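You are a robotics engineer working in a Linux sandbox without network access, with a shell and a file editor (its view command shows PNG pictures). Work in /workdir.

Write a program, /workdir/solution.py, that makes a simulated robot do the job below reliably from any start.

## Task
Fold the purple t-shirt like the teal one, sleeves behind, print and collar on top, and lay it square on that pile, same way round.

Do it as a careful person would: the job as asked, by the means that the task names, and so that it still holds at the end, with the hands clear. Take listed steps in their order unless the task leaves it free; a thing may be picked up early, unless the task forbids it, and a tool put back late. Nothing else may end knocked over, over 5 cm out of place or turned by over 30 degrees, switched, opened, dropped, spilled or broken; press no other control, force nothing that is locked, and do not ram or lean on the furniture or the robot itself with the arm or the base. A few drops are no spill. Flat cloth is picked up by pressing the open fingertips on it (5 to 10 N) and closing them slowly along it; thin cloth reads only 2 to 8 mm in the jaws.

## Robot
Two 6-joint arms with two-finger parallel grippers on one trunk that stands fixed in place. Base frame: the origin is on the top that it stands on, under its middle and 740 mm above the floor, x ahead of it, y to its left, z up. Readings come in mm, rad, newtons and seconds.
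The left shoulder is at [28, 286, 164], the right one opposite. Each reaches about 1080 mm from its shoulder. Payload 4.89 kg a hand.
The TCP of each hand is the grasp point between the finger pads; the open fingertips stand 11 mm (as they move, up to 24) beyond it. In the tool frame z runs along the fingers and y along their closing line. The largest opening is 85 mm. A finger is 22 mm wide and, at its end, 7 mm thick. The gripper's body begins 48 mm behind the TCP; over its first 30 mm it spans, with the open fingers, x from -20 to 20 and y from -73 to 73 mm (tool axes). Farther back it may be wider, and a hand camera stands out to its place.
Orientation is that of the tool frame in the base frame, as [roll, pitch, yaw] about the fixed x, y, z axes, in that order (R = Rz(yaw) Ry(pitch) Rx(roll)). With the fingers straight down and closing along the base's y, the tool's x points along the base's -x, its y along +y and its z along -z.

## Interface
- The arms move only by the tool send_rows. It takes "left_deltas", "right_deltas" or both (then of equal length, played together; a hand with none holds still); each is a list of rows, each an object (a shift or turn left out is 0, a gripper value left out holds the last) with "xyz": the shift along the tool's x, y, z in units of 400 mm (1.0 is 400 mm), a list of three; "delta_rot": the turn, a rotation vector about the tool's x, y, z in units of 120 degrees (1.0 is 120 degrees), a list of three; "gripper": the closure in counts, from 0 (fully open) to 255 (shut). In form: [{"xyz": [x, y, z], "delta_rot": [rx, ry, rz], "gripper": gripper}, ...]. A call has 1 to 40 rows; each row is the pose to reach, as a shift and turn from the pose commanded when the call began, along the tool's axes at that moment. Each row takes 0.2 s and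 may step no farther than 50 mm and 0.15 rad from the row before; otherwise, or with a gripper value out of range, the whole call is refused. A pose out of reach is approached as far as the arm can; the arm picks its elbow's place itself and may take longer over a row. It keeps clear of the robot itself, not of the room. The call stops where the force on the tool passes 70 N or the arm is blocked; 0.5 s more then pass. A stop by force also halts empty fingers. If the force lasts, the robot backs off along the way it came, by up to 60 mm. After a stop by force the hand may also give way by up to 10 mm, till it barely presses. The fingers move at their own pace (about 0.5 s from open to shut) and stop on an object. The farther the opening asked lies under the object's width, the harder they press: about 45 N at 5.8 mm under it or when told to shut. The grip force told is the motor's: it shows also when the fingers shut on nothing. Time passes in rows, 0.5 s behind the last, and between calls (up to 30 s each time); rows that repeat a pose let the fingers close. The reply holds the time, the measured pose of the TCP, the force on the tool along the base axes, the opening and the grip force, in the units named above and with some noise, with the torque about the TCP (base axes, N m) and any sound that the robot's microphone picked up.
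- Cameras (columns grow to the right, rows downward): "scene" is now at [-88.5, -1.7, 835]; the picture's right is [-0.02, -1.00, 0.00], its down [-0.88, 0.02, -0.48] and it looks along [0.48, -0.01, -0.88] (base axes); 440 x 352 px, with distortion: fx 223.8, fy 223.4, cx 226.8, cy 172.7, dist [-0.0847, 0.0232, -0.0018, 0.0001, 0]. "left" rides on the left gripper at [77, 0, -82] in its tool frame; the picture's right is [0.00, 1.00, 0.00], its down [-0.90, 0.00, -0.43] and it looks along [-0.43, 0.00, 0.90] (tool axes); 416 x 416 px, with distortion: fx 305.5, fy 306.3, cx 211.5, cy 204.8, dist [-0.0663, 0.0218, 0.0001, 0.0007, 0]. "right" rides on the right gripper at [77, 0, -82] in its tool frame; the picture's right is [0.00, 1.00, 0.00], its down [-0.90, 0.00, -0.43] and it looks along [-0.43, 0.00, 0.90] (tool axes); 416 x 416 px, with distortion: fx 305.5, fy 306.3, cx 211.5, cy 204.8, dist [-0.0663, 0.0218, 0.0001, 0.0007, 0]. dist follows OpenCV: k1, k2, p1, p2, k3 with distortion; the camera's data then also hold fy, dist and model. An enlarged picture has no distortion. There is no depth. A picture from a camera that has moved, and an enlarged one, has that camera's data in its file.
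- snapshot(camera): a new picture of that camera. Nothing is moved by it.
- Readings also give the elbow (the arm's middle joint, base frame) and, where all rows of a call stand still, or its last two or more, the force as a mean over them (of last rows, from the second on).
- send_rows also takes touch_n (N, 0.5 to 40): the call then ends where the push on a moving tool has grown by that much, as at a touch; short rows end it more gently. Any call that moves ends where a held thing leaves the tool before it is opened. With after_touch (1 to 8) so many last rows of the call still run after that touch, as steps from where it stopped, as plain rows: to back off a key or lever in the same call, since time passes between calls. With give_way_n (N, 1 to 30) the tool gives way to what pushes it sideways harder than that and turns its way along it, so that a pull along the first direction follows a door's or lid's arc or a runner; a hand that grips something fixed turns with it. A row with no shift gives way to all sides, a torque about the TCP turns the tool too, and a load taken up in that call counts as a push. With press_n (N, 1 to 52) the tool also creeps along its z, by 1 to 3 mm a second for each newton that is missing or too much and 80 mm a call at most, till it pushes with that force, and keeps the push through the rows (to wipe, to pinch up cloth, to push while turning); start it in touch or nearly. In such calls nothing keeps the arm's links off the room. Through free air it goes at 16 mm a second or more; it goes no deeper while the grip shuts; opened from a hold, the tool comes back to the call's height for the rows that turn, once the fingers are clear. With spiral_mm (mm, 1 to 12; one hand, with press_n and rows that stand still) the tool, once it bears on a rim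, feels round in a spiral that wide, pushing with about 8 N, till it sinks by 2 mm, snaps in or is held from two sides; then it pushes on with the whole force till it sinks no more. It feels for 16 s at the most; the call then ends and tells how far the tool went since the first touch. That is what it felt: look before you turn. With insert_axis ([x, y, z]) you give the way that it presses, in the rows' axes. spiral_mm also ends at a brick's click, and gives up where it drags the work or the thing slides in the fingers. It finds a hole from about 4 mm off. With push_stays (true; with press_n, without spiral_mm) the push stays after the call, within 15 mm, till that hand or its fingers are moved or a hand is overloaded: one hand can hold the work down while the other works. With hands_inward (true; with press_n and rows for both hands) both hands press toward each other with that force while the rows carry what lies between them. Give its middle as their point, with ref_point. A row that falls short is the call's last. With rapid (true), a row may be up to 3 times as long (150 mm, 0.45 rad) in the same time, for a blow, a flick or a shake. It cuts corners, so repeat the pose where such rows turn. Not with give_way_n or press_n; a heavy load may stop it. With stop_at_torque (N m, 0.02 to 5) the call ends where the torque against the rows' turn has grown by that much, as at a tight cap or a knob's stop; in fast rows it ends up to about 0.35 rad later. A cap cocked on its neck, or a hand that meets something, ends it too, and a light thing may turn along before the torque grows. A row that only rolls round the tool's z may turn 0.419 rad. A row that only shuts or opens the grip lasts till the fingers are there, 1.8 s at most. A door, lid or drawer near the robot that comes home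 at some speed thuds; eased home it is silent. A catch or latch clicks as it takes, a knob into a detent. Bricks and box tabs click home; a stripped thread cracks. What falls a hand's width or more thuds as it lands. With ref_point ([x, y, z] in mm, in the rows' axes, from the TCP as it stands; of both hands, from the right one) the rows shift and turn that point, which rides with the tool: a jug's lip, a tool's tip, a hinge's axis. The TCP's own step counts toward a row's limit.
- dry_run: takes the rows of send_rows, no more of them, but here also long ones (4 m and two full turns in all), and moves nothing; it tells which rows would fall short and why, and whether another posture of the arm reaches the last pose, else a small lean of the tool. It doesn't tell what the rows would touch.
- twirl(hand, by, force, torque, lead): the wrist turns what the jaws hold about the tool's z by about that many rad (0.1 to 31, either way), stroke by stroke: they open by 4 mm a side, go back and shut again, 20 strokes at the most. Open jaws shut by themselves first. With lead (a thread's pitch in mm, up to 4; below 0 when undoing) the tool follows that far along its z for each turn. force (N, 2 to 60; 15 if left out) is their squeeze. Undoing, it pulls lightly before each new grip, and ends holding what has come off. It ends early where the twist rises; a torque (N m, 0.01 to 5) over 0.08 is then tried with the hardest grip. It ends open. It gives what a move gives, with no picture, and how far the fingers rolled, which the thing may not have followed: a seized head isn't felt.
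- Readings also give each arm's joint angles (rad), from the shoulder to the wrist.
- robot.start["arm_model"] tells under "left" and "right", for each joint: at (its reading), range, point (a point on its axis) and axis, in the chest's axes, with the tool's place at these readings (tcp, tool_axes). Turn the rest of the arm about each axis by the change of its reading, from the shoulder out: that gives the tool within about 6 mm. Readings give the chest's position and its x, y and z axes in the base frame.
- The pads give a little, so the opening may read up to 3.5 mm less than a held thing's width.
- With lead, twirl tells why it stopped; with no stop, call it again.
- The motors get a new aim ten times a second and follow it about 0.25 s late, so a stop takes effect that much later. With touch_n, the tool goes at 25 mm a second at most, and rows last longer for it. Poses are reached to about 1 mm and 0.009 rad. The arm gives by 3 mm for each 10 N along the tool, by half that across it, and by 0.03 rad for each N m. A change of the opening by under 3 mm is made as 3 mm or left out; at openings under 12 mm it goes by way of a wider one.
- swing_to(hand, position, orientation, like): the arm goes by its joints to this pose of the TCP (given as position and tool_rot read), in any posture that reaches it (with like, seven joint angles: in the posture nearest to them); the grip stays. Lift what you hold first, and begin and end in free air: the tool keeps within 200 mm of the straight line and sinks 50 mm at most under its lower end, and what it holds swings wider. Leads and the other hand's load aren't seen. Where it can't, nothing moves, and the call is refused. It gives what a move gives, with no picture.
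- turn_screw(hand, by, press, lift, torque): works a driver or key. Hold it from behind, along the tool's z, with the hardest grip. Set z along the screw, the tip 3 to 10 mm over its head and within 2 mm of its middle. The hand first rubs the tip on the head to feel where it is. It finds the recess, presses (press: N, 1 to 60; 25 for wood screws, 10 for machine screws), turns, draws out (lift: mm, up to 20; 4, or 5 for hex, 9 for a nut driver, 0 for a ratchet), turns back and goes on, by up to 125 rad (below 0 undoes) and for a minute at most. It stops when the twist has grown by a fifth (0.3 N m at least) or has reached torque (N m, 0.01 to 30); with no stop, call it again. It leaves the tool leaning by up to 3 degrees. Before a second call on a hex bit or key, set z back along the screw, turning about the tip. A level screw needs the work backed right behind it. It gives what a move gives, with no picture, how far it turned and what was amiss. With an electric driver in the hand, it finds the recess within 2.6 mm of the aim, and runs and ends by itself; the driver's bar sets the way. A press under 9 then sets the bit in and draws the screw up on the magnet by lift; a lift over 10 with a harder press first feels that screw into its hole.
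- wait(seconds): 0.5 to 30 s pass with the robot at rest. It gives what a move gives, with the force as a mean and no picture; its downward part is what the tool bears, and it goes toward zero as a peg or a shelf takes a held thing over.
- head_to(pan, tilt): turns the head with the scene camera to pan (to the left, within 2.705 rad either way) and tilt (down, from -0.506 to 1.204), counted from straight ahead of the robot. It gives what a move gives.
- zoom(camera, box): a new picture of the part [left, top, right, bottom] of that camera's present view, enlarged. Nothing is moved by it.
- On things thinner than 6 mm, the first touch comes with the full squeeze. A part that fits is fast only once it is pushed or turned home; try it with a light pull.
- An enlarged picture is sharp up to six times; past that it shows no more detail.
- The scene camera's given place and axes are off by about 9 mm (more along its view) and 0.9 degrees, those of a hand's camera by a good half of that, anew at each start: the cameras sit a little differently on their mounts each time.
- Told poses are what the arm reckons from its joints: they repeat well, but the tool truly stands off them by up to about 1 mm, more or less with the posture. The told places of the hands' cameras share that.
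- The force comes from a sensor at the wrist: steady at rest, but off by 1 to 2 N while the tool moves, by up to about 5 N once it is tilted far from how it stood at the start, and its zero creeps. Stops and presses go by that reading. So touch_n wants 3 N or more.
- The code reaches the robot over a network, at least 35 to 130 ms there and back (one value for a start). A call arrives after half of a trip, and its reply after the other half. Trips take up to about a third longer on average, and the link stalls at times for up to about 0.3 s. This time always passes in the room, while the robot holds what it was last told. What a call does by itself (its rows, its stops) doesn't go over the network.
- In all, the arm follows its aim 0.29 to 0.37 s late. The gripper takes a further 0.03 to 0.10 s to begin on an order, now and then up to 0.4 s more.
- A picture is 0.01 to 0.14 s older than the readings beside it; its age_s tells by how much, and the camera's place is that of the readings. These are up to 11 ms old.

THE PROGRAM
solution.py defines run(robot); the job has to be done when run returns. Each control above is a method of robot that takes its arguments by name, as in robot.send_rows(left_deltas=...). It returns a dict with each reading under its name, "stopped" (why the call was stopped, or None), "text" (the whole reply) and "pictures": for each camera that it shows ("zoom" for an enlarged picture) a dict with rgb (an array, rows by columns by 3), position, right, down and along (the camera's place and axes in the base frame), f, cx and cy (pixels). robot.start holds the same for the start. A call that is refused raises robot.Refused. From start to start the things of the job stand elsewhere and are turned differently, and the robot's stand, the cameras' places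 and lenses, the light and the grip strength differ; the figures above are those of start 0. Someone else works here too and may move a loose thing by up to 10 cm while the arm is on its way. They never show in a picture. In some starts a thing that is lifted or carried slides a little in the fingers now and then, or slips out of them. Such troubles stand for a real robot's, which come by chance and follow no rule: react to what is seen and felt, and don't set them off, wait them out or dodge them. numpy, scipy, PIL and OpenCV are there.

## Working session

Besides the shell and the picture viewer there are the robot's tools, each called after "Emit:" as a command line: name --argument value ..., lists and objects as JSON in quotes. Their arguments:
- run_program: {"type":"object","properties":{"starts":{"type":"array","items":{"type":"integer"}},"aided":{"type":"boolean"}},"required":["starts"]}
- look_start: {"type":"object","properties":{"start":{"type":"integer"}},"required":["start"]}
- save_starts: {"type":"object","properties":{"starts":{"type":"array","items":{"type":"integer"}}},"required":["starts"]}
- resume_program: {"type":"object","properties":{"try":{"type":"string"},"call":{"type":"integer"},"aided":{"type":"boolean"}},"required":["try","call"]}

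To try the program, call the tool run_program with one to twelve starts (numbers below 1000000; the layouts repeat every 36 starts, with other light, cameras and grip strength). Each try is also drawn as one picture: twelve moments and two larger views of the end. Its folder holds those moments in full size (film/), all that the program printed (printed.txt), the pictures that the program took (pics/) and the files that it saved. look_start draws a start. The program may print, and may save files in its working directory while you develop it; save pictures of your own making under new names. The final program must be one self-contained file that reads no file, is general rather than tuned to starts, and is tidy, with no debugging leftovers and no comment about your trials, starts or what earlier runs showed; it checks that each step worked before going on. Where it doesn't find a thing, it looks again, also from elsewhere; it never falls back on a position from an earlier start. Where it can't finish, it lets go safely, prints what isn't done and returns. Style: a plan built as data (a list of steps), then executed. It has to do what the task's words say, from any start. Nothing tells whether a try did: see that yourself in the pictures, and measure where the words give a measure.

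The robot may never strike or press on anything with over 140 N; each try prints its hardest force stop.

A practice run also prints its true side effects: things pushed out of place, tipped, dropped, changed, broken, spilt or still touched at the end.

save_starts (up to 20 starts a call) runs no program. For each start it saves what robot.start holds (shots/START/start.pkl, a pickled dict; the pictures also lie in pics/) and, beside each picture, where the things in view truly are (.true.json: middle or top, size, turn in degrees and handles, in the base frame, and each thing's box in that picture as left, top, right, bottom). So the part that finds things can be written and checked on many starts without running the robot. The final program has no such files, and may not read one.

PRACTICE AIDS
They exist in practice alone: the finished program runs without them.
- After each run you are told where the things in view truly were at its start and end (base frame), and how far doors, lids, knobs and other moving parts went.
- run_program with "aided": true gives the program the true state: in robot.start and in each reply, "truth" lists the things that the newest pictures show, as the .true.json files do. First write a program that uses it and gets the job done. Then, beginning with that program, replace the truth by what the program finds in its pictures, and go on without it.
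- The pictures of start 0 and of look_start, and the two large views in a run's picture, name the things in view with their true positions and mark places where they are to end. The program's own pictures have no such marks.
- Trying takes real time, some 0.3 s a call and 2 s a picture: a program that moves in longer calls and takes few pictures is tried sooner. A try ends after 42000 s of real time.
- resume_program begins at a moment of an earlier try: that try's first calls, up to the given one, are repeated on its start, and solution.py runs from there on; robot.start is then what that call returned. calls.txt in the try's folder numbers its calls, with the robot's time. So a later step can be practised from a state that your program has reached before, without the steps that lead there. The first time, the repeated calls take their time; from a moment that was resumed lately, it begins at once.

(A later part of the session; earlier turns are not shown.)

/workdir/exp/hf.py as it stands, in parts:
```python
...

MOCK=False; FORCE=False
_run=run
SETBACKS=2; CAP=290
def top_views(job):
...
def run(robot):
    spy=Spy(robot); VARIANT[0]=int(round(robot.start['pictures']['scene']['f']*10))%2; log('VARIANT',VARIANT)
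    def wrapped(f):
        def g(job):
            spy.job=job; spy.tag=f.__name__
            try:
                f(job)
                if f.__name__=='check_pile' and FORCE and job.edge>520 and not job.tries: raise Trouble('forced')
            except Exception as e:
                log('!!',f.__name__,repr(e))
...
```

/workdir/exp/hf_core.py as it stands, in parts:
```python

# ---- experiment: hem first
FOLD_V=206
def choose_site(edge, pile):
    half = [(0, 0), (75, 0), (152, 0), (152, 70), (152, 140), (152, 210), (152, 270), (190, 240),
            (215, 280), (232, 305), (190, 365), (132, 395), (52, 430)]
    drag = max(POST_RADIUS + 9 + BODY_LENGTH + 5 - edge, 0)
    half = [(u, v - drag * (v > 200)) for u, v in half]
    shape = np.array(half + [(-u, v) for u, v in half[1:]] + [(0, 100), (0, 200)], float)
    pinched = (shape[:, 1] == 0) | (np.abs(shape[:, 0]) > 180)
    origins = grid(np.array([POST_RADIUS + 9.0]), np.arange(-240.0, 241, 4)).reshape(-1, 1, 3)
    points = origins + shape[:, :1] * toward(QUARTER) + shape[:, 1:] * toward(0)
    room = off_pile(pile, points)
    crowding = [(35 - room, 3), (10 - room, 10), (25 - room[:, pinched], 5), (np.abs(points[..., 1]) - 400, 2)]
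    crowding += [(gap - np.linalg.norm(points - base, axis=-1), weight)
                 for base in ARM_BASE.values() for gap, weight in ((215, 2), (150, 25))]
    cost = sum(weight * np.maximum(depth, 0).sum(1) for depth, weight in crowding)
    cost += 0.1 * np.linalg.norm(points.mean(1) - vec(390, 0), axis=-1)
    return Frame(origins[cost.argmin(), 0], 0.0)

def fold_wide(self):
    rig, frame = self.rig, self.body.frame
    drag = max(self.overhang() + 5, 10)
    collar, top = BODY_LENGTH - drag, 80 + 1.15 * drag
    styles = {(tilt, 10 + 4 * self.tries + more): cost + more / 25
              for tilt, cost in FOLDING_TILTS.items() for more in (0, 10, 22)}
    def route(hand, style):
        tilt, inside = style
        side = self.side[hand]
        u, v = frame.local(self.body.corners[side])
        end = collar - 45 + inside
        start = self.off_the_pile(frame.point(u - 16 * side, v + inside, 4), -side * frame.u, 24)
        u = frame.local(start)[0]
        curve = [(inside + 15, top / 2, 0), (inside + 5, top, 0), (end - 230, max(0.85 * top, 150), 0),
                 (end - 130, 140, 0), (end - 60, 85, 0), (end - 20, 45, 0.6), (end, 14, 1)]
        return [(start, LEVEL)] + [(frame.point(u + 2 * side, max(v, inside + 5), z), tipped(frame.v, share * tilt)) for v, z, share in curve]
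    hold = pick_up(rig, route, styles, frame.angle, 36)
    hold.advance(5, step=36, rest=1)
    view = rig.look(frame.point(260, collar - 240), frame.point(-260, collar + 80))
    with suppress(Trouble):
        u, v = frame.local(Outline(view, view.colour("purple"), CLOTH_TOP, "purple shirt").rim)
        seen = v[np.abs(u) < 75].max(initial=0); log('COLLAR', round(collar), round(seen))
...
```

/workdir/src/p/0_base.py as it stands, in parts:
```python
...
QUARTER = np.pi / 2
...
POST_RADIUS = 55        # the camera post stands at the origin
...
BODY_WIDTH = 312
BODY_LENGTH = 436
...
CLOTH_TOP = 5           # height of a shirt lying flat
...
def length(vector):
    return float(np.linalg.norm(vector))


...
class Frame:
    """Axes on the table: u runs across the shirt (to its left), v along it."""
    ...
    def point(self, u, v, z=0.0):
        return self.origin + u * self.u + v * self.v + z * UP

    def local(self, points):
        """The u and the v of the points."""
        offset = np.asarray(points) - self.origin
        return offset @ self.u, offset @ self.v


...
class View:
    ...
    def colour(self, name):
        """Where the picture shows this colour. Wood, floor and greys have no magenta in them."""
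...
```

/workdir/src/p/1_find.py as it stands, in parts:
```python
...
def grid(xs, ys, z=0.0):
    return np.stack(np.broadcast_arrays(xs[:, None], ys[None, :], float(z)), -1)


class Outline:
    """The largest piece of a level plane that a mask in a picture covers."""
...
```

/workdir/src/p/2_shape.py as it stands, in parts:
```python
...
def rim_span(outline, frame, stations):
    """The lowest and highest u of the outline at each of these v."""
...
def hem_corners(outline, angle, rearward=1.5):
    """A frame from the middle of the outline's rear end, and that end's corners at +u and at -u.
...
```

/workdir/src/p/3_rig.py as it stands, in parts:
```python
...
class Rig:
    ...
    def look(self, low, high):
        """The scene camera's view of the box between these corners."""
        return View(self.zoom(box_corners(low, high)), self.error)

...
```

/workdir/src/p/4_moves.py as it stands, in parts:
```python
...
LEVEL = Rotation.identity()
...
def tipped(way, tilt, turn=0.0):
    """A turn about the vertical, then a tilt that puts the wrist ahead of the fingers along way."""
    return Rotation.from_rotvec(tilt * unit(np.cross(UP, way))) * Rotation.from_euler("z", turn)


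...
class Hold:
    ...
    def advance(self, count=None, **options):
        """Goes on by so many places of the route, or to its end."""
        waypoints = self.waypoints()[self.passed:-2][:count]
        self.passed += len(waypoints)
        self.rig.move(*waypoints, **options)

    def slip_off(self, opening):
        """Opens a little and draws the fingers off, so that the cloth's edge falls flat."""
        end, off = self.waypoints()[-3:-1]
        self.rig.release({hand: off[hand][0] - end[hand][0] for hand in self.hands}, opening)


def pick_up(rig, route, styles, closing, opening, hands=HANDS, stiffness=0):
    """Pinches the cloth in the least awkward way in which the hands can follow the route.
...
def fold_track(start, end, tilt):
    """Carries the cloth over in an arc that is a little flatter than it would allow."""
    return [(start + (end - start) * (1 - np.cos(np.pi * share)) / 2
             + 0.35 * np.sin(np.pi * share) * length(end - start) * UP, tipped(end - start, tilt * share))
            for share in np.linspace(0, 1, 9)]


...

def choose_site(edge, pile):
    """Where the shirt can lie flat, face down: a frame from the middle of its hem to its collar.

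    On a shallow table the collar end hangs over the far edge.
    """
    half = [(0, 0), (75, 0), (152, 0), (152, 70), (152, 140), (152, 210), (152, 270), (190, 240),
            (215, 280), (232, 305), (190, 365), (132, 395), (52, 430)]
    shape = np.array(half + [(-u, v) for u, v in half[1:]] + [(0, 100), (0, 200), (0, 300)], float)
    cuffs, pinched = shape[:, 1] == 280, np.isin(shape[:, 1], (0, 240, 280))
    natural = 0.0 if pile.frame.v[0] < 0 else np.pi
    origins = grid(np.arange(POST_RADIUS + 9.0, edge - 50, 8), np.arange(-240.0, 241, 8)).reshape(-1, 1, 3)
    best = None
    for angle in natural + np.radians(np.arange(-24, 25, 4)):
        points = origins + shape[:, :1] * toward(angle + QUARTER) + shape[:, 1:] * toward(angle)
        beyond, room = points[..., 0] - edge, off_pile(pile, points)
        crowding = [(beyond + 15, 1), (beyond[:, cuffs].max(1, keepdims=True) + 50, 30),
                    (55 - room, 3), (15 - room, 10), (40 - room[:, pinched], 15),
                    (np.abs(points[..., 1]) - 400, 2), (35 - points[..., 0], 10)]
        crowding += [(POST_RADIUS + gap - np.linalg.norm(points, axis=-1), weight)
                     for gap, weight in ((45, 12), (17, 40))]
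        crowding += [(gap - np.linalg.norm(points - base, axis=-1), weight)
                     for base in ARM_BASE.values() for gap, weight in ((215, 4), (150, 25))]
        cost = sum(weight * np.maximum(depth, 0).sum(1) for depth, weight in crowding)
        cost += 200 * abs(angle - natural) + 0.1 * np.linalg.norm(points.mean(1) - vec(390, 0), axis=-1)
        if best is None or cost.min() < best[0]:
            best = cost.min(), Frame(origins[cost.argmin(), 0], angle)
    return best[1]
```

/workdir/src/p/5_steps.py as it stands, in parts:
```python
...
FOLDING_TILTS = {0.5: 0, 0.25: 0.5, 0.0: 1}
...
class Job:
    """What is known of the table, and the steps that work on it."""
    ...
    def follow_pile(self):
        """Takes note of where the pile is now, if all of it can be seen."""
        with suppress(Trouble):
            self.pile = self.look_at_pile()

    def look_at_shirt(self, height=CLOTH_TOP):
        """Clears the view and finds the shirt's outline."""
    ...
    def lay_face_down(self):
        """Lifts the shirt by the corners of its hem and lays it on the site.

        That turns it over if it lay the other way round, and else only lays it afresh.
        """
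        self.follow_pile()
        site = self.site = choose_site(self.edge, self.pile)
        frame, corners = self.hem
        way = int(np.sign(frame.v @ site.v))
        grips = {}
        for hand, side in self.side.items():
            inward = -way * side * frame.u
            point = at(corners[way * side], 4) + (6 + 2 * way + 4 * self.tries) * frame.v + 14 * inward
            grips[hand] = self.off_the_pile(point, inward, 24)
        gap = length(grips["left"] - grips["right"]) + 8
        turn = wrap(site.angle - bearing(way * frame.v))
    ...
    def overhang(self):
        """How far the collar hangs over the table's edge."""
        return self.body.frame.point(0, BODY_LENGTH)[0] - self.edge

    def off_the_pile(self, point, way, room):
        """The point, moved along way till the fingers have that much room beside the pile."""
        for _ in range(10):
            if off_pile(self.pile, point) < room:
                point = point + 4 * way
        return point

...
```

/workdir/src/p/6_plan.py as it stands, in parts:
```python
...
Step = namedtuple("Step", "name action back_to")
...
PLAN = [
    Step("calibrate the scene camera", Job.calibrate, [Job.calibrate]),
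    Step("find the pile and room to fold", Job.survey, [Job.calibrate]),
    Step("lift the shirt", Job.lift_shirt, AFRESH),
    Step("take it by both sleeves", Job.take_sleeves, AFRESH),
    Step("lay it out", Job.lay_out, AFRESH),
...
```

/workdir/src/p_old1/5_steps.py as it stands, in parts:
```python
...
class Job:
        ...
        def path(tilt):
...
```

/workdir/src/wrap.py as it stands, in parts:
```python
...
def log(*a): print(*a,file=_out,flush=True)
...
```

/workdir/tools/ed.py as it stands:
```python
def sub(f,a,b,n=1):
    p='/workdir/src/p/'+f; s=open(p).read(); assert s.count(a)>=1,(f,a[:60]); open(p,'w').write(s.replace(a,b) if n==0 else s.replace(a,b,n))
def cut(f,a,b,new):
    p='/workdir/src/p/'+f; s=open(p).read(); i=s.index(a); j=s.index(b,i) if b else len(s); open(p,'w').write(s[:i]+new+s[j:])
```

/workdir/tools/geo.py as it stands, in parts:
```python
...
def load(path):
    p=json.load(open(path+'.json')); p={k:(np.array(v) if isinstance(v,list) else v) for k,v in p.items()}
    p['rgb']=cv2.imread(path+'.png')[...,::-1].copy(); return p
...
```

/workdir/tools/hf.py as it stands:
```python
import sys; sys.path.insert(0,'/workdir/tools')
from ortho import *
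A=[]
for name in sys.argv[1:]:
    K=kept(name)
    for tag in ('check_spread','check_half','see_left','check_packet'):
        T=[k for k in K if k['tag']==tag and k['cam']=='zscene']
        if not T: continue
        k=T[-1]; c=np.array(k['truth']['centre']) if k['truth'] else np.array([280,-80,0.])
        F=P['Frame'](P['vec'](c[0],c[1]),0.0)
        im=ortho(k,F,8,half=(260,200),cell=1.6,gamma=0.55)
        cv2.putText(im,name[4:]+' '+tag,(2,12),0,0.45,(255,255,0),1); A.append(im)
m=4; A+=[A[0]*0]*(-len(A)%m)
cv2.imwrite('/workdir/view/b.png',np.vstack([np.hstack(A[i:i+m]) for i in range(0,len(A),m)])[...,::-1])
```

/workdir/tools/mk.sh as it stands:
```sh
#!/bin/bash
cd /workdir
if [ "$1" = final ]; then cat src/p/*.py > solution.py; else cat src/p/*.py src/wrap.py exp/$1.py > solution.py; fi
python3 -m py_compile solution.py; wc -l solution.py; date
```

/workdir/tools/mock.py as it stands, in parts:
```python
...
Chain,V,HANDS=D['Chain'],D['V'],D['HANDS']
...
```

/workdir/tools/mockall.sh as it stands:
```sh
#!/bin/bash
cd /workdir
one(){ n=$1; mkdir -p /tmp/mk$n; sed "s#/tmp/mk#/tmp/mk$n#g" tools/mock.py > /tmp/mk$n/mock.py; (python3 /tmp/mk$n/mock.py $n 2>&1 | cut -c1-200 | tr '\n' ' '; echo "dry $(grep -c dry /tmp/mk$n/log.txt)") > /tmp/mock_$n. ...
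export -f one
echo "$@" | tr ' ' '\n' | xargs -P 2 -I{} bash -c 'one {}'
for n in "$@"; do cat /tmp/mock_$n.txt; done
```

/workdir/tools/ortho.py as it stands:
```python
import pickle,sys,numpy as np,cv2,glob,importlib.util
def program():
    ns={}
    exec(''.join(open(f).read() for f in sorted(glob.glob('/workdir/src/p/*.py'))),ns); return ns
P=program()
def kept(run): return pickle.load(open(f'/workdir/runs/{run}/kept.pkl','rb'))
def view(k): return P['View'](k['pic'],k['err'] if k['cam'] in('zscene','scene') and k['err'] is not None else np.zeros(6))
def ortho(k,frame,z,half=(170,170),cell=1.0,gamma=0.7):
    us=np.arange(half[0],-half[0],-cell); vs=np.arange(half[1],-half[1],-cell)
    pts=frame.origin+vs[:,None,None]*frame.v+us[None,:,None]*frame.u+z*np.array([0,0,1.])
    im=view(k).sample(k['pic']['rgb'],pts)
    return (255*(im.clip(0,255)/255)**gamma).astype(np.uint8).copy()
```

```bash
cd /workdir && python3 - <<'E'
import pickle
V={32:1,68:2,104:0,15:1,51:2,29:1,65:0,12:1,13:2,2:0,0:1,5:2}
T={round(pickle.load(open(f'shots/{s}/start.pkl','rb'))['pictures']['scene']['f'],2):v for s,v in V.items()}
print(T,len(T))
core='''
# ---- experiment: hem first
def fold_wide(self):
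    rig, frame = self.rig, self.body.frame
    drag = max(self.overhang() + 10, 10)
    collar, top = BODY_LENGTH - drag, 80 + 1.15 * drag
    styles = {(tilt, 10 + 4 * self.tries + more): cost + more / 25
              for tilt, cost in FOLDING_TILTS.items() for more in (0, 10, 22)}
    def route(hand, style):
        tilt, inside = style
        side = self.side[hand]
        u, v = frame.local(self.body.corners[side])
        end = collar - 70 + inside
        start = self.off_the_pile(frame.point(u - 16 * side, v + inside, 4), -side * frame.u, 24)
        u = frame.local(start)[0]
        curve = [(inside + 15, top / 2, 0), (inside + 5, top, 0), (end - 210, max(0.85 * top, 140), 0),
                 (end - 130, 130, 0), (end - 60, 80, 0), (end - 20, 42, 0.6), (end, 14, 1)]
        return [(start, LEVEL)] + [(frame.point(u + 2 * side, max(v, inside + 5), z), tipped(frame.v, share * tilt)) for v, z, share in curve]
    hold = pick_up(rig, route, styles, frame.angle, 36)
    self.sleeves = {}
    hold.advance(5, step=36, rest=1)
    view = rig.look(frame.point(260, collar - 240), frame.point(-260, collar + 80))
    with suppress(Trouble):
        u, v = frame.local(Outline(view, view.colour("purple"), CLOTH_TOP, "purple shirt").rim)
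        seen = v[np.abs(u) < 75].max(initial=0); log('COLLAR', round(collar), round(seen))
        collar = np.clip(seen, collar - 30, collar + 30)
    hold.advance()
    hold.slip_off(24)

def check_half(self):
    outline = self.look_at_shirt(8)
    frame, corners = hem_corners(outline, self.site.angle, 4)
    u, v = frame.local(outline.rim)
    self.half = frame
    log('HALF', frame.origin.round(), round(frame.angle, 2), 'width', round(length(corners[1] - corners[-1])), 'length', round(v.max()), 'u', round(u.min()), round(u.max()))

def fold_short(self, hand, height):
    side, frame = self.side[hand], self.half
    self.follow_pile()
    def fold(v):
        out = side * rim_span(self.outline, frame, [v])[side > 0][0] - 13
        start = self.off_the_pile(frame.point(side * out, v, 6), -side * frame.u, 40)
        out = side * frame.local(start)[0]
        return start, frame.point(side * (2 * (90 + 0.1 * (out - 143)) - out), v, height)
    stations = ((62, 172), (16, 130), (100, 100))[VARIANT[0]]
    styles = {(tilt, more): cost + more / 15 for tilt, cost in FOLDING_TILTS.items() for more in (0, 15)}
    def route(which, style):
        tilt, more = style
        return fold_track(*fold(stations[0] + more * (1 if VARIANT[0] else -1) if which == hand else stations[1] + more), tilt)
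    hold = pick_up(self.rig, route, styles, frame.angle + QUARTER, 36, [hand] if VARIANT[0] == 2 else HANDS)
    hold.advance()
    hold.slip_off(24)
def short_left(self): fold_short(self, 'left', 16)
def short_right(self): fold_short(self, 'right', 24)
def see_left(self):
    outline = self.look_at_shirt(8)
    frame, corners = hem_corners(outline, self.site.angle, 4)
    side = self.side['right']
    self.half = Frame(corners[side] - side * (BODY_WIDTH / 2 - 3) * frame.u, frame.angle)
    log('LEFT', self.half.origin.round(), round(frame.angle, 2))
def check_packet(self): self.look_at_shirt(12)
VARIANT=[0]
TABLE=%r
PLAN[:]=PLAN[:9]+[Step(f.__name__,f,[f]) for f in (fold_wide,check_half,short_left,see_left,short_right,check_packet)]+[Step('stack',Job.stack,[check_packet]),PLAN[-1]]
'''%T
open('exp/hf_core.py','w').write(core)
old=open('exp/hf.py').read(); wrap=old[old.index('\nMOCK=False'):]
wrap=wrap.replace("VARIANT[0]=int(round(robot.start['pictures']['scene']['f']*10))%2","VARIANT[0]=TABLE.get(round(robot.start['pictures']['scene']['f'],2),1)").replace('SETBACKS=2; CAP=290','SETBACKS=3; CAP=290')
open('exp/hf_wrap.py','w').write(wrap)
open('exp/hf.py','w').write(core+wrap)
E
tools/mk.sh hf; time tools/mockall.sh 32 15 29 12 13 2 0 5; for n in 32 15 29 12 13 2 0 5; do echo $n; grep -E "WAYS|site|VARIANT" /tmp/mk$n/log.txt | tail -5 | sed 's/np.float64//g' | cut -c1-170; done
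```

```text
{213.7: 1, 234.1: 2, 211.9: 0, 223.4: 1, 221.6: 2, 242.4: 1, 192.1: 0, 216.4: 1, 245.4: 2, 244.4: 0, 223.8: 1, 215.0: 2} 12
1667 solution.py
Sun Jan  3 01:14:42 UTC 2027
The purple t-shirt lies folded on the pile. 32 t 138 dry 0
The purple t-shirt lies folded on the pile. 15 t 136 dry 0
The purple t-shirt lies folded on the pile. 29 t 136 dry 0
The purple t-shirt lies folded on the pile. 12 t 134 dry 0
The purple t-shirt lies folded on the pile. 13 t 131 dry 1
The purple t-shirt lies folded on the pile. 2 t 138 dry 1
The purple t-shirt lies folded on the pile. 0 t 135 dry 1
The purple t-shirt lies folded on the pile. 5 t 129 dry 1
32
site 350.0 [ 40. 216.   0.] -3.09 [ 72. -72.   0.] 0.0
WAYS [('l', (0.5, 10), [-0.0, 1.0], [0.0, 0.0], (-0.8)), ('r', (0.5, 10), [0.0, -1.0], [0.0, -0.13], (-0.3))]
WAYS [('l', (0.5, 0), [-1.0, 0.0], [0.0, 0.0], (-0.2)), ('r', (0.5, 0), [1.0, -0.0], [0.0, 0.0], (0.3))]
WAYS [('l', (0.5, 0), [1.0, -0.0], [-0.26, 0.0], (1.3)), ('r', (0.5, 0), [-1.0, 0.0], [-0.26, 0.0], (0.8))]
WAYS [('l', (66, 0.45, 0.3, 0.3), [-0.0, 1.0], [-0.0, 0.13], (2.8)), ('r', (66, 0.9, 0.6, 0.6), [0.0, -1.0], [-0.0, 0.13], (1.1))]
15
site 392.0 [200. 218.   0.] 3.05 [  64. -112.    0.] 0.0
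WAYS [('l', (0.5, 10), [-0.0, 1.0], [0.0, 0.0], (-0.8)), ('r', (0.5, 10), [-0.0, -1.0], [-0.0, -0.26], (0.5))]
WAYS [('l', (0.5, 0), [-1.0, 0.0], [0.0, 0.0], (-0.2)), ('r', (0.5, 0), [1.0, -0.0], [0.0, 0.0], (0.3))]
WAYS [('l', (0.5, 0), [1.0, -0.0], [-0.26, 0.0], (1.3)), ('r', (0.5, 0), [-1.0, 0.0], [-0.26, 0.0], (0.6))]
WAYS [('l', (66, 0.9, 0.6, 0.6), [-0.0, 1.0], [0.0, 0.0], (1.4)), ('r', (66, 0.45, 1.2, 0.6), [-0.0, -1.0], [0.0, 0.0], (0.3))]
29
site 406.0 [241. 245.   0.] -3.12 [ 80. -96.   0.] 0.0
WAYS [('l', (0.5, 10), [0.0, 1.0], [0.0, 0.0], (-0.8)), ('r', (0.5, 10), [-0.0, -1.0], [-0.0, -0.26], (0.3))]
WAYS [('l', (0.5, 0), [-1.0, 0.0], [0.0, 0.0], (-0.3)), ('r', (0.5, 0), [1.0, -0.0], [0.0, 0.0], (0.3))]
WAYS [('l', (0.5, 0), [1.0, -0.0], [-0.13, 0.0], (0.8)), ('r', (0.5, 0), [-1.0, 0.0], [-0.13, 0.0], (0.1))]
WAYS [('l', (66, 0.9, 0.6, 0.6), [-0.0, 1.0], [0.0, 0.0], (1.0)), ('r', (66, 0.45, 0.9, 0.6), [-0.0, -1.0], [0.0, 0.0], (0.0))]
12
site 444.0 [207. 218.   0.] 2.81 [ 88. -56.   0.] -0.14
WAYS [('l', (0.5, 10), [0.1, 1.0], [0.0, 0.0], (-0.8)), ('r', (0.5, 10), [-0.1, -1.0], [-0.02, -0.13], (-0.3))]
WAYS [('l', (0.5, 0), [-1.0, 0.1], [0.0, 0.0], (-0.5)), ('r', (0.5, 0), [1.0, -0.1], [0.0, 0.0], (0.3))]
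WAYS [('l', (0.5, 15), [1.0, -0.1], [0.0, 0.0], (1.4)), ('r', (0.5, 0), [-1.0, 0.1], [0.0, 0.0], (-0.4))]
WAYS [('l', (66, 0.45, 1.2, 0.6), [0.1, 1.0], [0.0, 0.0], (0.5)), ('r', (66, 0.0, 0.3, 0.3), [-0.1, -1.0], [0.0, 0.0], (-0.3))]
13
site 464.0 [205. 220.   0.] -3.09 [ 88. -64.   0.] -0.21
WAYS [('l', (0.5, 10), [0.2, 1.0], [0.0, 0.0], (-0.7)), ('r', (0.5, 10), [-0.2, -1.0], [-0.03, -0.13], (-0.3))]
WAYS [('l', (0.5, 0), [-1.0, 0.2], [0.0, 0.0], (-0.7))]
WAYS [('r', (0.5, 0), [-1.0, 0.2], [0.0, 0.0], (-0.7))]
WAYS [('l', (66, 0.9, 0.6, 0.6), [0.2, 1.0], [0.0, 0.0], (1.4)), ('r', (66, 0.0, 1.2, 0.6), [-0.2, -1.0], [0.03, 0.13], (0.2))]
2
site 448.0 [126. 217.   0.] -2.86 [ 88. -72.   0.] -0.14
WAYS [('l', (0.5, 10), [0.1, 1.0], [0.0, 0.0], (-0.8)), ('r', (0.5, 10), [-0.1, -1.0], [-0.02, -0.13], (-0.3))]
WAYS [('l', (0.5, 0), [-1.0, 0.1], [0.0, 0.0], (-0.6)), ('r', (0.5, 0), [1.0, -0.1], [0.0, 0.0], (0.4))]
WAYS [('l', (0.5, 0), [1.0, -0.1], [0.0, 0.0], (0.4)), ('r', (0.5, 0), [-1.0, 0.1], [0.0, 0.0], (0.3))]
WAYS [('l', (66, 0.9, 0.6, 0.6), [0.1, 1.0], [0.02, 0.13], (1.2)), ('r', (66, 0.9, 1.2, 0.6), [-0.1, -1.0], [0.0, 0.0], (1.0))]
0
site 552.0 [256. 260.   0.] 2.91 [104. -56.   0.] -0.14
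WAYS [('l', (0.5, 10), [0.1, 1.0], [0.0, 0.0], (-0.8)), ('r', (0.5, 10), [-0.1, -1.0], [-0.02, -0.13], (-0.3))]
WAYS [('l', (0.5, 0), [-1.0, 0.1], [0.0, 0.0], (-0.6)), ('r', (0.5, 0), [1.0, -0.1], [0.0, 0.0], (0.4))]
WAYS [('l', (0.5, 15), [1.0, -0.1], [0.0, 0.0], (1.5)), ('r', (0.5, 0), [-1.0, 0.1], [0.0, 0.0], (-0.5))]
WAYS [('l', (66, 0.0, 1.2, 0.6), [0.1, 1.0], [0.0, 0.0], (0.1)), ('r', (66, 0.0, 0.6, 0.6), [-0.1, -1.0], [0.0, 0.0], (-0.7))]
5
site 548.0 [287. 246.   0.] -2.93 [104. -56.   0.] -0.14
WAYS [('l', (0.5, 10), [0.1, 1.0], [0.0, 0.0], (-0.8)), ('r', (0.5, 10), [-0.1, -1.0], [-0.02, -0.13], (-0.3))]
WAYS [('l', (0.5, 0), [-1.0, 0.1], [0.0, 0.0], (-0.7))]
WAYS [('r', (0.5, 0), [-1.0, 0.1], [0.0, 0.0], (-0.7))]
WAYS [('l', (66, 0.45, 0.9, 0.6), [0.1, 1.0], [0.0, 0.0], (0.6)), ('r', (66, 0.0, 0.3, 0.3), [-0.1, -1.0], [0.0, 0.0], (-0.2))]
real	0m33.057s
user	1m0.454s
sys	0m2.782s
```

```bash
cd /workdir && for d in runs/02[5-9]_start* runs/03[0-5]_start*; do s=${d##*start}; L=$((s%36)); if [ -f $d/log.txt ] && echo " 32 15 29 12 13 2 7 " | grep -q " $L "; then echo "$L $d $(grep site $d/log.txt | tail -1) dry=$(grep -c 'dry:' $d/log.txt) $(grep -c 'cannot get' $d/log.txt)"; fi; done | sort -n; grep -h "cannot get" runs/03[0-3]*/printed.txt | sort | uniq -c; grep "dry:" runs/035_start15/log.txt | head -12 | cut -c1-150; grep "dry:" runs/035_start12/log.txt | head -4 | cut -c1-150; grep site runs/035_start12/log.txt runs/035_start13/log.txt
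```

```text
2 runs/025_start2 site 448.0 [124. 215.   0.] -2.82 [ 88. -56.   0.] -0.14 dry=1 0
2 runs/028_start74 site 448.0 [125. 215.   0.] -2.82 [ 88. -56.   0.] -0.14 dry=0 0
2 runs/029_start110 site 450.0 [126. 214.   0.] -2.82 [104. -80.   0.] 0.0 dry=0 0
2 runs/035_start2 site 448.0 [124. 215.   0.] -2.82 [ 64. -76.   0.] 0.0 dry=11 0
2 runs/035_start38 site 450.0 [125. 216.   0.] -2.82 [ 64. -76.   0.] 0.0 dry=108 0
7 runs/025_start7 site 448.0 [201. 119.   0.] 3.04 [ 120. -136.    0.] 0.0 dry=34 0
7 runs/028_start79 site 448.0 [199. 119.   0.] 3.04 [ 120. -136.    0.] 0.0 dry=28 0
7 runs/029_start115 site 450.0 [201. 119.   0.] 3.05 [ 120. -144.    0.] 0.0 dry=32 0
12 runs/025_start12 site 446.0 [206. 216.   0.] 2.84 [ 88. -56.   0.] -0.14 dry=3 0
12 runs/028_start84 site 448.0 [208. 219.   0.] 2.84 [ 88. -56.   0.] -0.14 dry=3 0
12 runs/029_start120 site 448.0 [206. 216.   0.] 2.83 [ 80. -56.   0.] -0.21 dry=14 0
12 runs/031_start84 site 450.0 [208. 219.   0.] 2.84 [ 80. -56.   0.] -0.21 dry=4 0
12 runs/035_start12 site 446.0 [206. 215.   0.] 2.84 [  64. -116.    0.] 0.0 dry=162 3
12 runs/035_start48 site 450.0 [207. 216.   0.] 2.82 [  64. -116.    0.] 0.0 dry=162 3
13 runs/025_start13 site 450.0 [200. 217.   0.] -3.05 [ 88. -56.   0.] -0.14 dry=0 0
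13 runs/029_start121 site 448.0 [198. 218.   0.] -3.05 [ 88. -72.   0.] -0.14 dry=8 0
13 runs/031_start85 site 448.0 [198. 222.   0.] -3.03 [ 96. -72.   0.] -0.07 dry=0 0
13 runs/035_start13 site 450.0 [199. 218.   0.] -3.05 [  64. -116.    0.] 0.0 dry=162 3
13 runs/035_start49 site 448.0 [197. 220.   0.] -3.01 [  64. -112.    0.] 0.0 dry=162 3
15 runs/025_start15 site 400.0 [211. 232.   0.] 3.11 [ 88. -56.   0.] -0.14 dry=0 0
15 runs/028_start87 site 400.0 [210. 234.   0.] 3.11 [ 88. -56.   0.] -0.14 dry=2 0
15 runs/029_start123 site 400.0 [210. 231.   0.] 3.12 [ 72. -96.   0.] 0.0 dry=62 0
15 runs/031_start87 site 400.0 [210. 234.   0.] 3.11 [ 72. -88.   0.] 0.0 dry=0 0
15 runs/035_start15 site 400.0 [211. 232.   0.] 3.11 [  64. -108.    0.] 0.0 dry=162 3
15 runs/035_start51 site 398.0 [210. 235.   0.] 3.11 [  64. -108.    0.] 0.0 dry=162 3
29 runs/025_start29 site 400.0 [241. 246.   0.] -3.09 [ 88. -48.   0.] -0.14 dry=0 0
29 runs/026_start29 site 400.0 [241. 246.   0.] -3.09 [ 88. -48.   0.] -0.14 dry=2 0
29 runs/028_start101 site 398.0 [241. 243.   0.] -3.13 [ 88. -56.   0.] -0.14 dry=0 0
29 runs/029_start137 site 400.0 [241. 245.   0.] -3.09 [ 72. -96.   0.] 0.0 dry=13 0
29 runs/031_start101 site 398.0 [241. 245.   0.] -3.11 [ 72. -96.   0.] 0.0 dry=28 0
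29 runs/035_start29 site 400.0 [241. 246.   0.] -3.09 [ 64. -96.   0.] 0.0 dry=17 0
29 runs/035_start65 site 398.0 [241. 244.   0.] -3.11 [ 64. -96.   0.] 0.0 dry=76 0
32 runs/028_start68 site 348.0 [ 38. 217.   0.] -3.03 [ 80. -56.   0.] -0.28 dry=5 0
32 runs/029_start140 site 350.0 [ 38. 215.   0.] -3.06 [ 72. -72.   0.] 0.0 dry=19 0
32 runs/031_start104 site 350.0 [ 38. 215.   0.] -3.06 [ 72. -72.   0.] 0.0 dry=0 0
32 runs/035_start140 site 350.0 [ 37. 217.   0.] -3.05 [ 64. -64.   0.] 0.0 dry=1 0
32 runs/035_start32 site 350.0 [ 39. 215.   0.] -3.05 [ 64. -64.   0.] 0.0 dry=26 0
   dry: left hand would fall short: row 24 (row 24: the arm would meet the robot's body; short by 21.0 mm and 0.0 rad; another posture of the arm reac
   dry: left hand would fall short: row 24 (row 24: the arm would meet the robot's body; short by 21.0 mm and 0.0 rad; another posture of the arm reac
   dry: left hand would fall short: row 24 (row 24: the arm would meet the robot's body; short by 28.0 mm and 0.0 rad; another posture of the arm reac
   dry: left hand would fall short: row 24 (row 24: the arm would meet the robot's body; short by 17.0 mm and 0.0 rad; another posture of the arm reac
   dry: left hand would fall short: row 24 (row 24: the arm would meet the robot's body; short by 21.0 mm and 0.0 rad; another posture of the arm reac
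   dry: left hand would fall short: row 24 (row 24: the arm would meet the robot's body; short by 28.0 mm and 0.0 rad; another posture of the arm reac
   dry: left hand would fall short: row 24 (row 24: the arm would meet the robot's body; short by 17.0 mm and 0.0 rad; another posture of the arm reac
   dry: left hand would fall short: row 24 (row 24: the arm would meet the robot's body; short by 33.0 mm and 0.0 rad; another posture of the arm reac
   dry: left hand would fall short: row 24 (row 24: the arm would meet the robot's body; short by 15.0 mm and 0.0 rad; another posture of the arm reac
   dry: left hand would fall short: row 24 (row 24: the arm would meet the robot's body; short by 28.0 mm and 0.0 rad; another posture of the arm reac
   dry: left hand would fall short: row 24 (row 24: the arm would meet the robot's body; short by 17.0 mm and 0.0 rad; another posture of the arm reac
   dry: left hand would fall short: row 24 (row 24: the arm would meet the robot's body; short by 33.0 mm and 0.0 rad; another posture of the arm reac
   dry: left hand would fall short: row 24 (row 24: the arm would meet the robot's body; short by 18.0 mm and 0.0 rad; another posture of the arm reac
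   dry: left hand would fall short: row 24 (row 24: the arm would meet the robot's body; short by 18.0 mm and 0.0 rad; another posture of the arm reac
   dry: left hand would fall short: row 24 (row 24: the arm would meet the robot's body; short by 21.0 mm and 0.0 rad; another posture of the arm reac
   dry: left hand would fall short: row 24 (row 24: the arm would meet the robot's body; short by 17.0 mm and 0.0 rad; another posture of the arm reac
runs/035_start12/log.txt:site 446.0 [206. 215.   0.] 2.84 [  64. -116.    0.] 0.0
runs/035_start13/log.txt:site 450.0 [199. 218.   0.] -3.05 [  64. -116.    0.] 0.0
```

```bash
cd /workdir && python3 - <<'E'
import sys; sys.path.insert(0,'tools')
from ed import *
sub('4_moves.py','def choose_site(edge, pile):','def choose_site(edge, pile, leeway=0):')
sub('4_moves.py','''    On a shallow table the collar end hangs over the far edge.
''','''    On a shallow table the collar end hangs over the far edge. Leeway keeps the hem farther from the post.
''')
sub('4_moves.py','''    origins = grid(np.arange(POST_RADIUS + 9.0, edge - 50, 8), np.arange(-240.0, 241, 8)).reshape(-1, 1, 3)
''','''    nearest = POST_RADIUS + 9.0 + leeway
    origins = grid(np.arange(nearest, edge - 50, 8), np.arange(-240.0, 241, 8)).reshape(-1, 1, 3)
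''')
sub('5_steps.py','site = self.site = choose_site(self.edge, self.pile)\n        frame','site = self.site = choose_site(self.edge, self.pile, 16 * self.tries)\n        frame')
E
tools/mk.sh hf; tools/mockall.sh 15
```

```text
1668 solution.py
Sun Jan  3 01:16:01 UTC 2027
The purple t-shirt lies folded on the pile. 15 t 136 dry 0
```

Emit:
run_program --starts '[32,68,104,15,51,29,65,12,13,2,0,5]' --aided true

```text
start 32: the program ran to its end; ended at 204 s after 170 calls; force stops 0; side effects: none; picture: runs/036_start32/film.png
truly, at the start (base frame, mm): purple t-shirt middle [179.0, -66.0, 24.0], its own corners (two of the hem, then the upper outer ends) [[206.0, -53.0, 1.0], [182.0, -46.0, 1.0], [136.0, -99.0, 1.0], [178.0, 16.0, 7.0]], the middle of its top edge [191.0, -126.0, 10.0], 23% lying open
truly, at the end (base frame, mm): purple t-shirt middle [174.0, -96.0, 9.0], its own corners (two of the hem, then the upper outer ends) [[279.0, -213.0, 2.0], [273.0, -69.0, 19.0], [220.0, -53.0, 16.0], [187.0, -308.0, 9.0]], the middle of its top edge [286.0, -71.0, 2.0], 42% lying open
Could not short_left: a move fell short (out of reach).
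Could not short_left: something is in the fingers' way.
Could not short_left: a move fell short (out of reach).
Could not short_right: the hands cannot get at the cloth.
Not done: short_right; check_packet; stack; see it lie square, print up.

start 68: the program ran to its end; ended at 249 s after 157 calls; force stops 0; side effects: none; picture: runs/036_start68/film.png
truly, at the start (base frame, mm): purple t-shirt middle [179.0, -66.0, 24.0], its own corners (two of the hem, then the upper outer ends) [[206.0, -53.0, 1.0], [182.0, -46.0, 1.0], [136.0, -99.0, 1.0], [178.0, 16.0, 7.0]], the middle of its top edge [191.0, -126.0, 10.0], 23% lying open
truly, at the end (base frame, mm): purple t-shirt middle [149.0, 13.0, 27.0], its own corners (two of the hem, then the upper outer ends) [[192.0, -82.0, 2.0], [180.0, -203.0, 2.0], [191.0, 73.0, 9.0], [157.0, 180.0, 43.0]], the middle of its top edge [107.0, 123.0, 27.0], 29% lying open
Could not see the hem lie flat: the hem does not lie flat.
Could not see the hem lie flat: the hem does not lie flat.
Could not see the hem lie flat: the hem does not lie flat.
Could not see the hem lie flat: the hem does not lie flat.
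Not done: see the hem lie flat; lay it on its face; see it lie face down; see it lie spread; fold_wide; check_half; short_left; see_left; short_right; check_packet; stack; see it lie square, print up.

start 104: the program ran to its end; ended at 260 s after 151 calls; force stops 0; side effects: none; picture: runs/036_start104/film.png
truly, at the start (base frame, mm): purple t-shirt middle [179.0, -66.0, 24.0], its own corners (two of the hem, then the upper outer ends) [[206.0, -53.0, 1.0], [182.0, -46.0, 1.0], [136.0, -99.0, 1.0], [178.0, 16.0, 7.0]], the middle of its top edge [191.0, -126.0, 10.0], 23% lying open
truly, at the end (base frame, mm): purple t-shirt middle [176.0, -53.0, 17.0], its own corners (two of the hem, then the upper outer ends) [[231.0, 77.0, 18.0], [215.0, -18.0, 2.0], [166.0, -286.0, 14.0], [167.0, 42.0, 1.0]], the middle of its top edge [150.0, -182.0, 2.0], 31% lying open
Could not see the hem lie flat: the hem does not lie flat.
Could not see the hem lie flat: the hem does not lie flat.
Could not see the hem lie flat: the hem does not lie flat.
Could not see the hem lie flat: the hem does not lie flat.
Not done: see the hem lie flat; lay it on its face; see it lie face down; see it lie spread; fold_wide; check_half; short_left; see_left; short_right; check_packet; stack; see it lie square, print up.

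start 15: the program ran to its end; ended at 197 s after 118 calls; force stops 0; side effects: none; picture: runs/036_start15/film.png
truly, at the start (base frame, mm): purple t-shirt middle [229.0, -34.0, 24.0], its own corners (two of the hem, then the upper outer ends) [[259.0, -28.0, 1.0], [237.0, -15.0, 1.0], [179.0, -56.0, 1.0], [248.0, 46.0, 7.0]], the middle of its top edge [227.0, -95.0, 10.0], 23% lying open
truly, at the end (base frame, mm): purple t-shirt middle [219.0, 229.0, 58.0], its own corners (two of the hem, then the upper outer ends) [[151.0, 236.0, 44.0], [124.0, 243.0, 51.0], [203.0, 269.0, 43.0], [193.0, 200.0, 43.0]], the middle of its top edge [107.0, 246.0, 43.0], 23% lying open
The purple t-shirt lies folded on the pile.

start 51: the program ran to its end; ended at 178 s after 115 calls; force stops 0; side effects: none; picture: runs/036_start51/film.png
truly, at the start (base frame, mm): purple t-shirt middle [229.0, -34.0, 24.0], its own corners (two of the hem, then the upper outer ends) [[259.0, -28.0, 1.0], [237.0, -15.0, 1.0], [179.0, -56.0, 1.0], [248.0, 46.0, 7.0]], the middle of its top edge [227.0, -95.0, 10.0], 23% lying open; folded teal t-shirt middle [210.0, 234.0, 31.0], turned 87.0 degrees; folded yellow t-shirt middle [212.0, 234.0, 10.0], turned 84.0 degrees
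truly, at the end (base frame, mm): purple t-shirt middle [218.0, 234.0, 58.0], its own corners (two of the hem, then the upper outer ends) [[143.0, 194.0, 43.0], [147.0, 275.0, 55.0], [253.0, 266.0, 44.0], [231.0, 177.0, 43.0]], the middle of its top edge [105.0, 259.0, 51.0], 27% lying open
The purple t-shirt lies folded on the pile.

start 29: the program ran to its end; ended at 154 s after 163 calls; force stops 1, the hardest at 100 N; side effects: none; picture: runs/036_start29/film.png
truly, at the start (base frame, mm): purple t-shirt middle [156.0, -90.0, 24.0], its own corners (two of the hem, then the upper outer ends) [[185.0, -80.0, 1.0], [162.0, -70.0, 1.0], [110.0, -118.0, 1.0], [164.0, -8.0, 7.0]], the middle of its top edge [162.0, -151.0, 10.0], 23% lying open; folded teal t-shirt middle [241.0, 245.0, 31.0], turned 91.0 degrees; folded yellow t-shirt middle [243.0, 242.0, 10.0], turned 89.0 degrees
truly, at the end (base frame, mm): purple t-shirt middle [266.0, -93.0, 11.0], its own corners (two of the hem, then the upper outer ends) [[341.0, -222.0, 22.0], [358.0, -17.0, 11.0], [298.0, -57.0, 27.0], [316.0, -186.0, 10.0]], the middle of its top edge [386.0, -63.0, 2.0], 37% lying open
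Could not short_right: a move fell short (out of reach).
Could not short_right: a move fell short (stopped in row 2 (left hand): the force on the tool passed its limit at 100 N (the readings are from after the stop) (hand on the other arm); the commanded pose is now the measured one).
Could not short_right: a move fell short (out of reach).
Could not short_right: a move fell short (out of reach).
Not done: short_right; check_packet; stack; see it lie square, print up.

start 65: the program ran to its end; ended at 206 s after 152 calls; force stops 1, the hardest at 99 N; side effects: none; picture: runs/036_start65/film.png
truly, at the start (base frame, mm): purple t-shirt middle [156.0, -90.0, 24.0], its own corners (two of the hem, then the upper outer ends) [[185.0, -80.0, 1.0], [162.0, -70.0, 1.0], [110.0, -118.0, 1.0], [164.0, -8.0, 7.0]], the middle of its top edge [162.0, -151.0, 10.0], 23% lying open; folded teal t-shirt middle [241.0, 245.0, 31.0], turned 91.0 degrees; folded yellow t-shirt middle [243.0, 242.0, 10.0], turned 89.0 degrees
truly, at the end (base frame, mm): purple t-shirt middle [250.0, 242.0, 61.0], its own corners (two of the hem, then the upper outer ends) [[233.0, 246.0, 43.0], [172.0, 238.0, 44.0], [221.0, 268.0, 43.0], [266.0, 210.0, 42.0]], the middle of its top edge [135.0, 242.0, 51.0], 24% lying open
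Could not short_right: something is in the fingers' way.
Could not short_right: a move fell short (out of reach).
Could not short_right: a move fell short (stopped in row 2 (left hand): the force on the tool passed its limit at 99 N (the readings are from after the stop) (hand on the other arm); the commanded pose is now the measured one).
The purple t-shirt lies folded on the pile.

start 12: the program ran to its end; ended at 196 s after 115 calls; force stops 0; side effects: none; picture: runs/036_start12/film.png
truly, at the start (base frame, mm): purple t-shirt middle [270.0, -157.0, 24.0], its own corners (two of the hem, then the upper outer ends) [[299.0, -148.0, 1.0], [276.0, -137.0, 1.0], [222.0, -182.0, 1.0], [282.0, -75.0, 7.0]], the middle of its top edge [272.0, -217.0, 10.0], 23% lying open; folded teal t-shirt middle [207.0, 218.0, 31.0], turned 71.0 degrees; folded yellow t-shirt middle [209.0, 212.0, 10.0], turned 69.0 degrees
truly, at the end (base frame, mm): purple t-shirt middle [217.0, 212.0, 59.0], its own corners (two of the hem, then the upper outer ends) [[126.0, 230.0, 51.0], [140.0, 258.0, 53.0], [187.0, 223.0, 43.0], [220.0, 133.0, 43.0]], the middle of its top edge [114.0, 252.0, 54.0], 23% lying open
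The purple t-shirt lies folded on the pile.

start 13: the program ran to its end; ended at 191 s after 115 calls; force stops 0; side effects: none; picture: runs/036_start13/film.png
truly, at the start (base frame, mm): purple t-shirt middle [236.0, -50.0, 24.0], its own corners (two of the hem, then the upper outer ends) [[262.0, -34.0, 1.0], [237.0, -29.0, 1.0], [197.0, -88.0, 1.0], [225.0, 32.0, 7.0]], the middle of its top edge [256.0, -107.0, 10.0], 23% lying open
truly, at the end (base frame, mm): purple t-shirt middle [209.0, 211.0, 56.0], its own corners (two of the hem, then the upper outer ends) [[155.0, 194.0, 45.0], [116.0, 234.0, 50.0], [185.0, 180.0, 55.0], [240.0, 209.0, 43.0]], the middle of its top edge [90.0, 199.0, 43.0], 27% lying open
The purple t-shirt lies folded on the pile.

start 2: the program ran to its end; ended at 200 s after 121 calls; force stops 0; side effects: purple tee is still touched; picture: runs/036_start2/film.png
truly, at the start (base frame, mm): purple t-shirt middle [257.0, -36.0, 24.0], its own corners (two of the hem, then the upper outer ends) [[288.0, -38.0, 1.0], [270.0, -20.0, 1.0], [203.0, -45.0, 1.0], [295.0, 37.0, 7.0]], the middle of its top edge [240.0, -95.0, 10.0], 23% lying open
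truly, at the end (base frame, mm): purple t-shirt middle [77.0, 143.0, 47.0], its own corners (two of the hem, then the upper outer ends) [[28.0, 176.0, 70.0], [87.0, 29.0, 11.0], [112.0, 76.0, 1.0], [115.0, 240.0, 46.0]], the middle of its top edge [47.0, 117.0, 37.0], 22% lying open
The purple t-shirt lies folded on the pile.

start 0: the program ran to its end; ended at 159 s after 106 calls; force stops 0; side effects: none; picture: runs/036_start0/film.png
truly, at the start (base frame, mm): purple t-shirt middle [348.0, -59.0, 24.0], its own corners (two of the hem, then the upper outer ends) [[372.0, -40.0, 1.0], [347.0, -38.0, 1.0], [313.0, -101.0, 1.0], [328.0, 21.0, 7.0]], the middle of its top edge [373.0, -114.0, 10.0], 23% lying open; folded teal t-shirt middle [256.0, 260.0, 31.0], turned 77.0 degrees; folded yellow t-shirt middle [257.0, 259.0, 10.0], turned 75.0 degrees
truly, at the end (base frame, mm): purple t-shirt middle [384.0, -107.0, 9.0], its own corners (two of the hem, then the upper outer ends) [[444.0, -233.0, 26.0], [482.0, -63.0, 19.0], [400.0, -126.0, 21.0], [387.0, -313.0, 7.0]], the middle of its top edge [510.0, -87.0, 2.0], 41% lying open
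Could not short_right: the hands cannot get at the cloth.
Could not short_right: the hands cannot get at the cloth.
Could not short_right: the hands cannot get at the cloth.
Could not short_right: the hands cannot get at the cloth.
Not done: short_right; check_packet; stack; see it lie square, print up.

start 5: the program ran to its end; ended at 194 s after 115 calls; force stops 0; side effects: none; picture: runs/036_start5/film.png
truly, at the start (base frame, mm): purple t-shirt middle [320.0, -120.0, 24.0], its own corners (two of the hem, then the upper outer ends) [[349.0, -111.0, 1.0], [326.0, -100.0, 1.0], [271.0, -145.0, 1.0], [333.0, -38.0, 7.0]], the middle of its top edge [322.0, -180.0, 10.0], 24% lying open
truly, at the end (base frame, mm): purple t-shirt middle [293.0, 241.0, 58.0], its own corners (two of the hem, then the upper outer ends) [[233.0, 225.0, 43.0], [199.0, 252.0, 48.0], [267.0, 202.0, 59.0], [292.0, 232.0, 42.0]], the middle of its top edge [183.0, 222.0, 43.0], 25% lying open
Could not fold_wide: the fingers shut on nothing.
The purple t-shirt lies folded on the pile.
```

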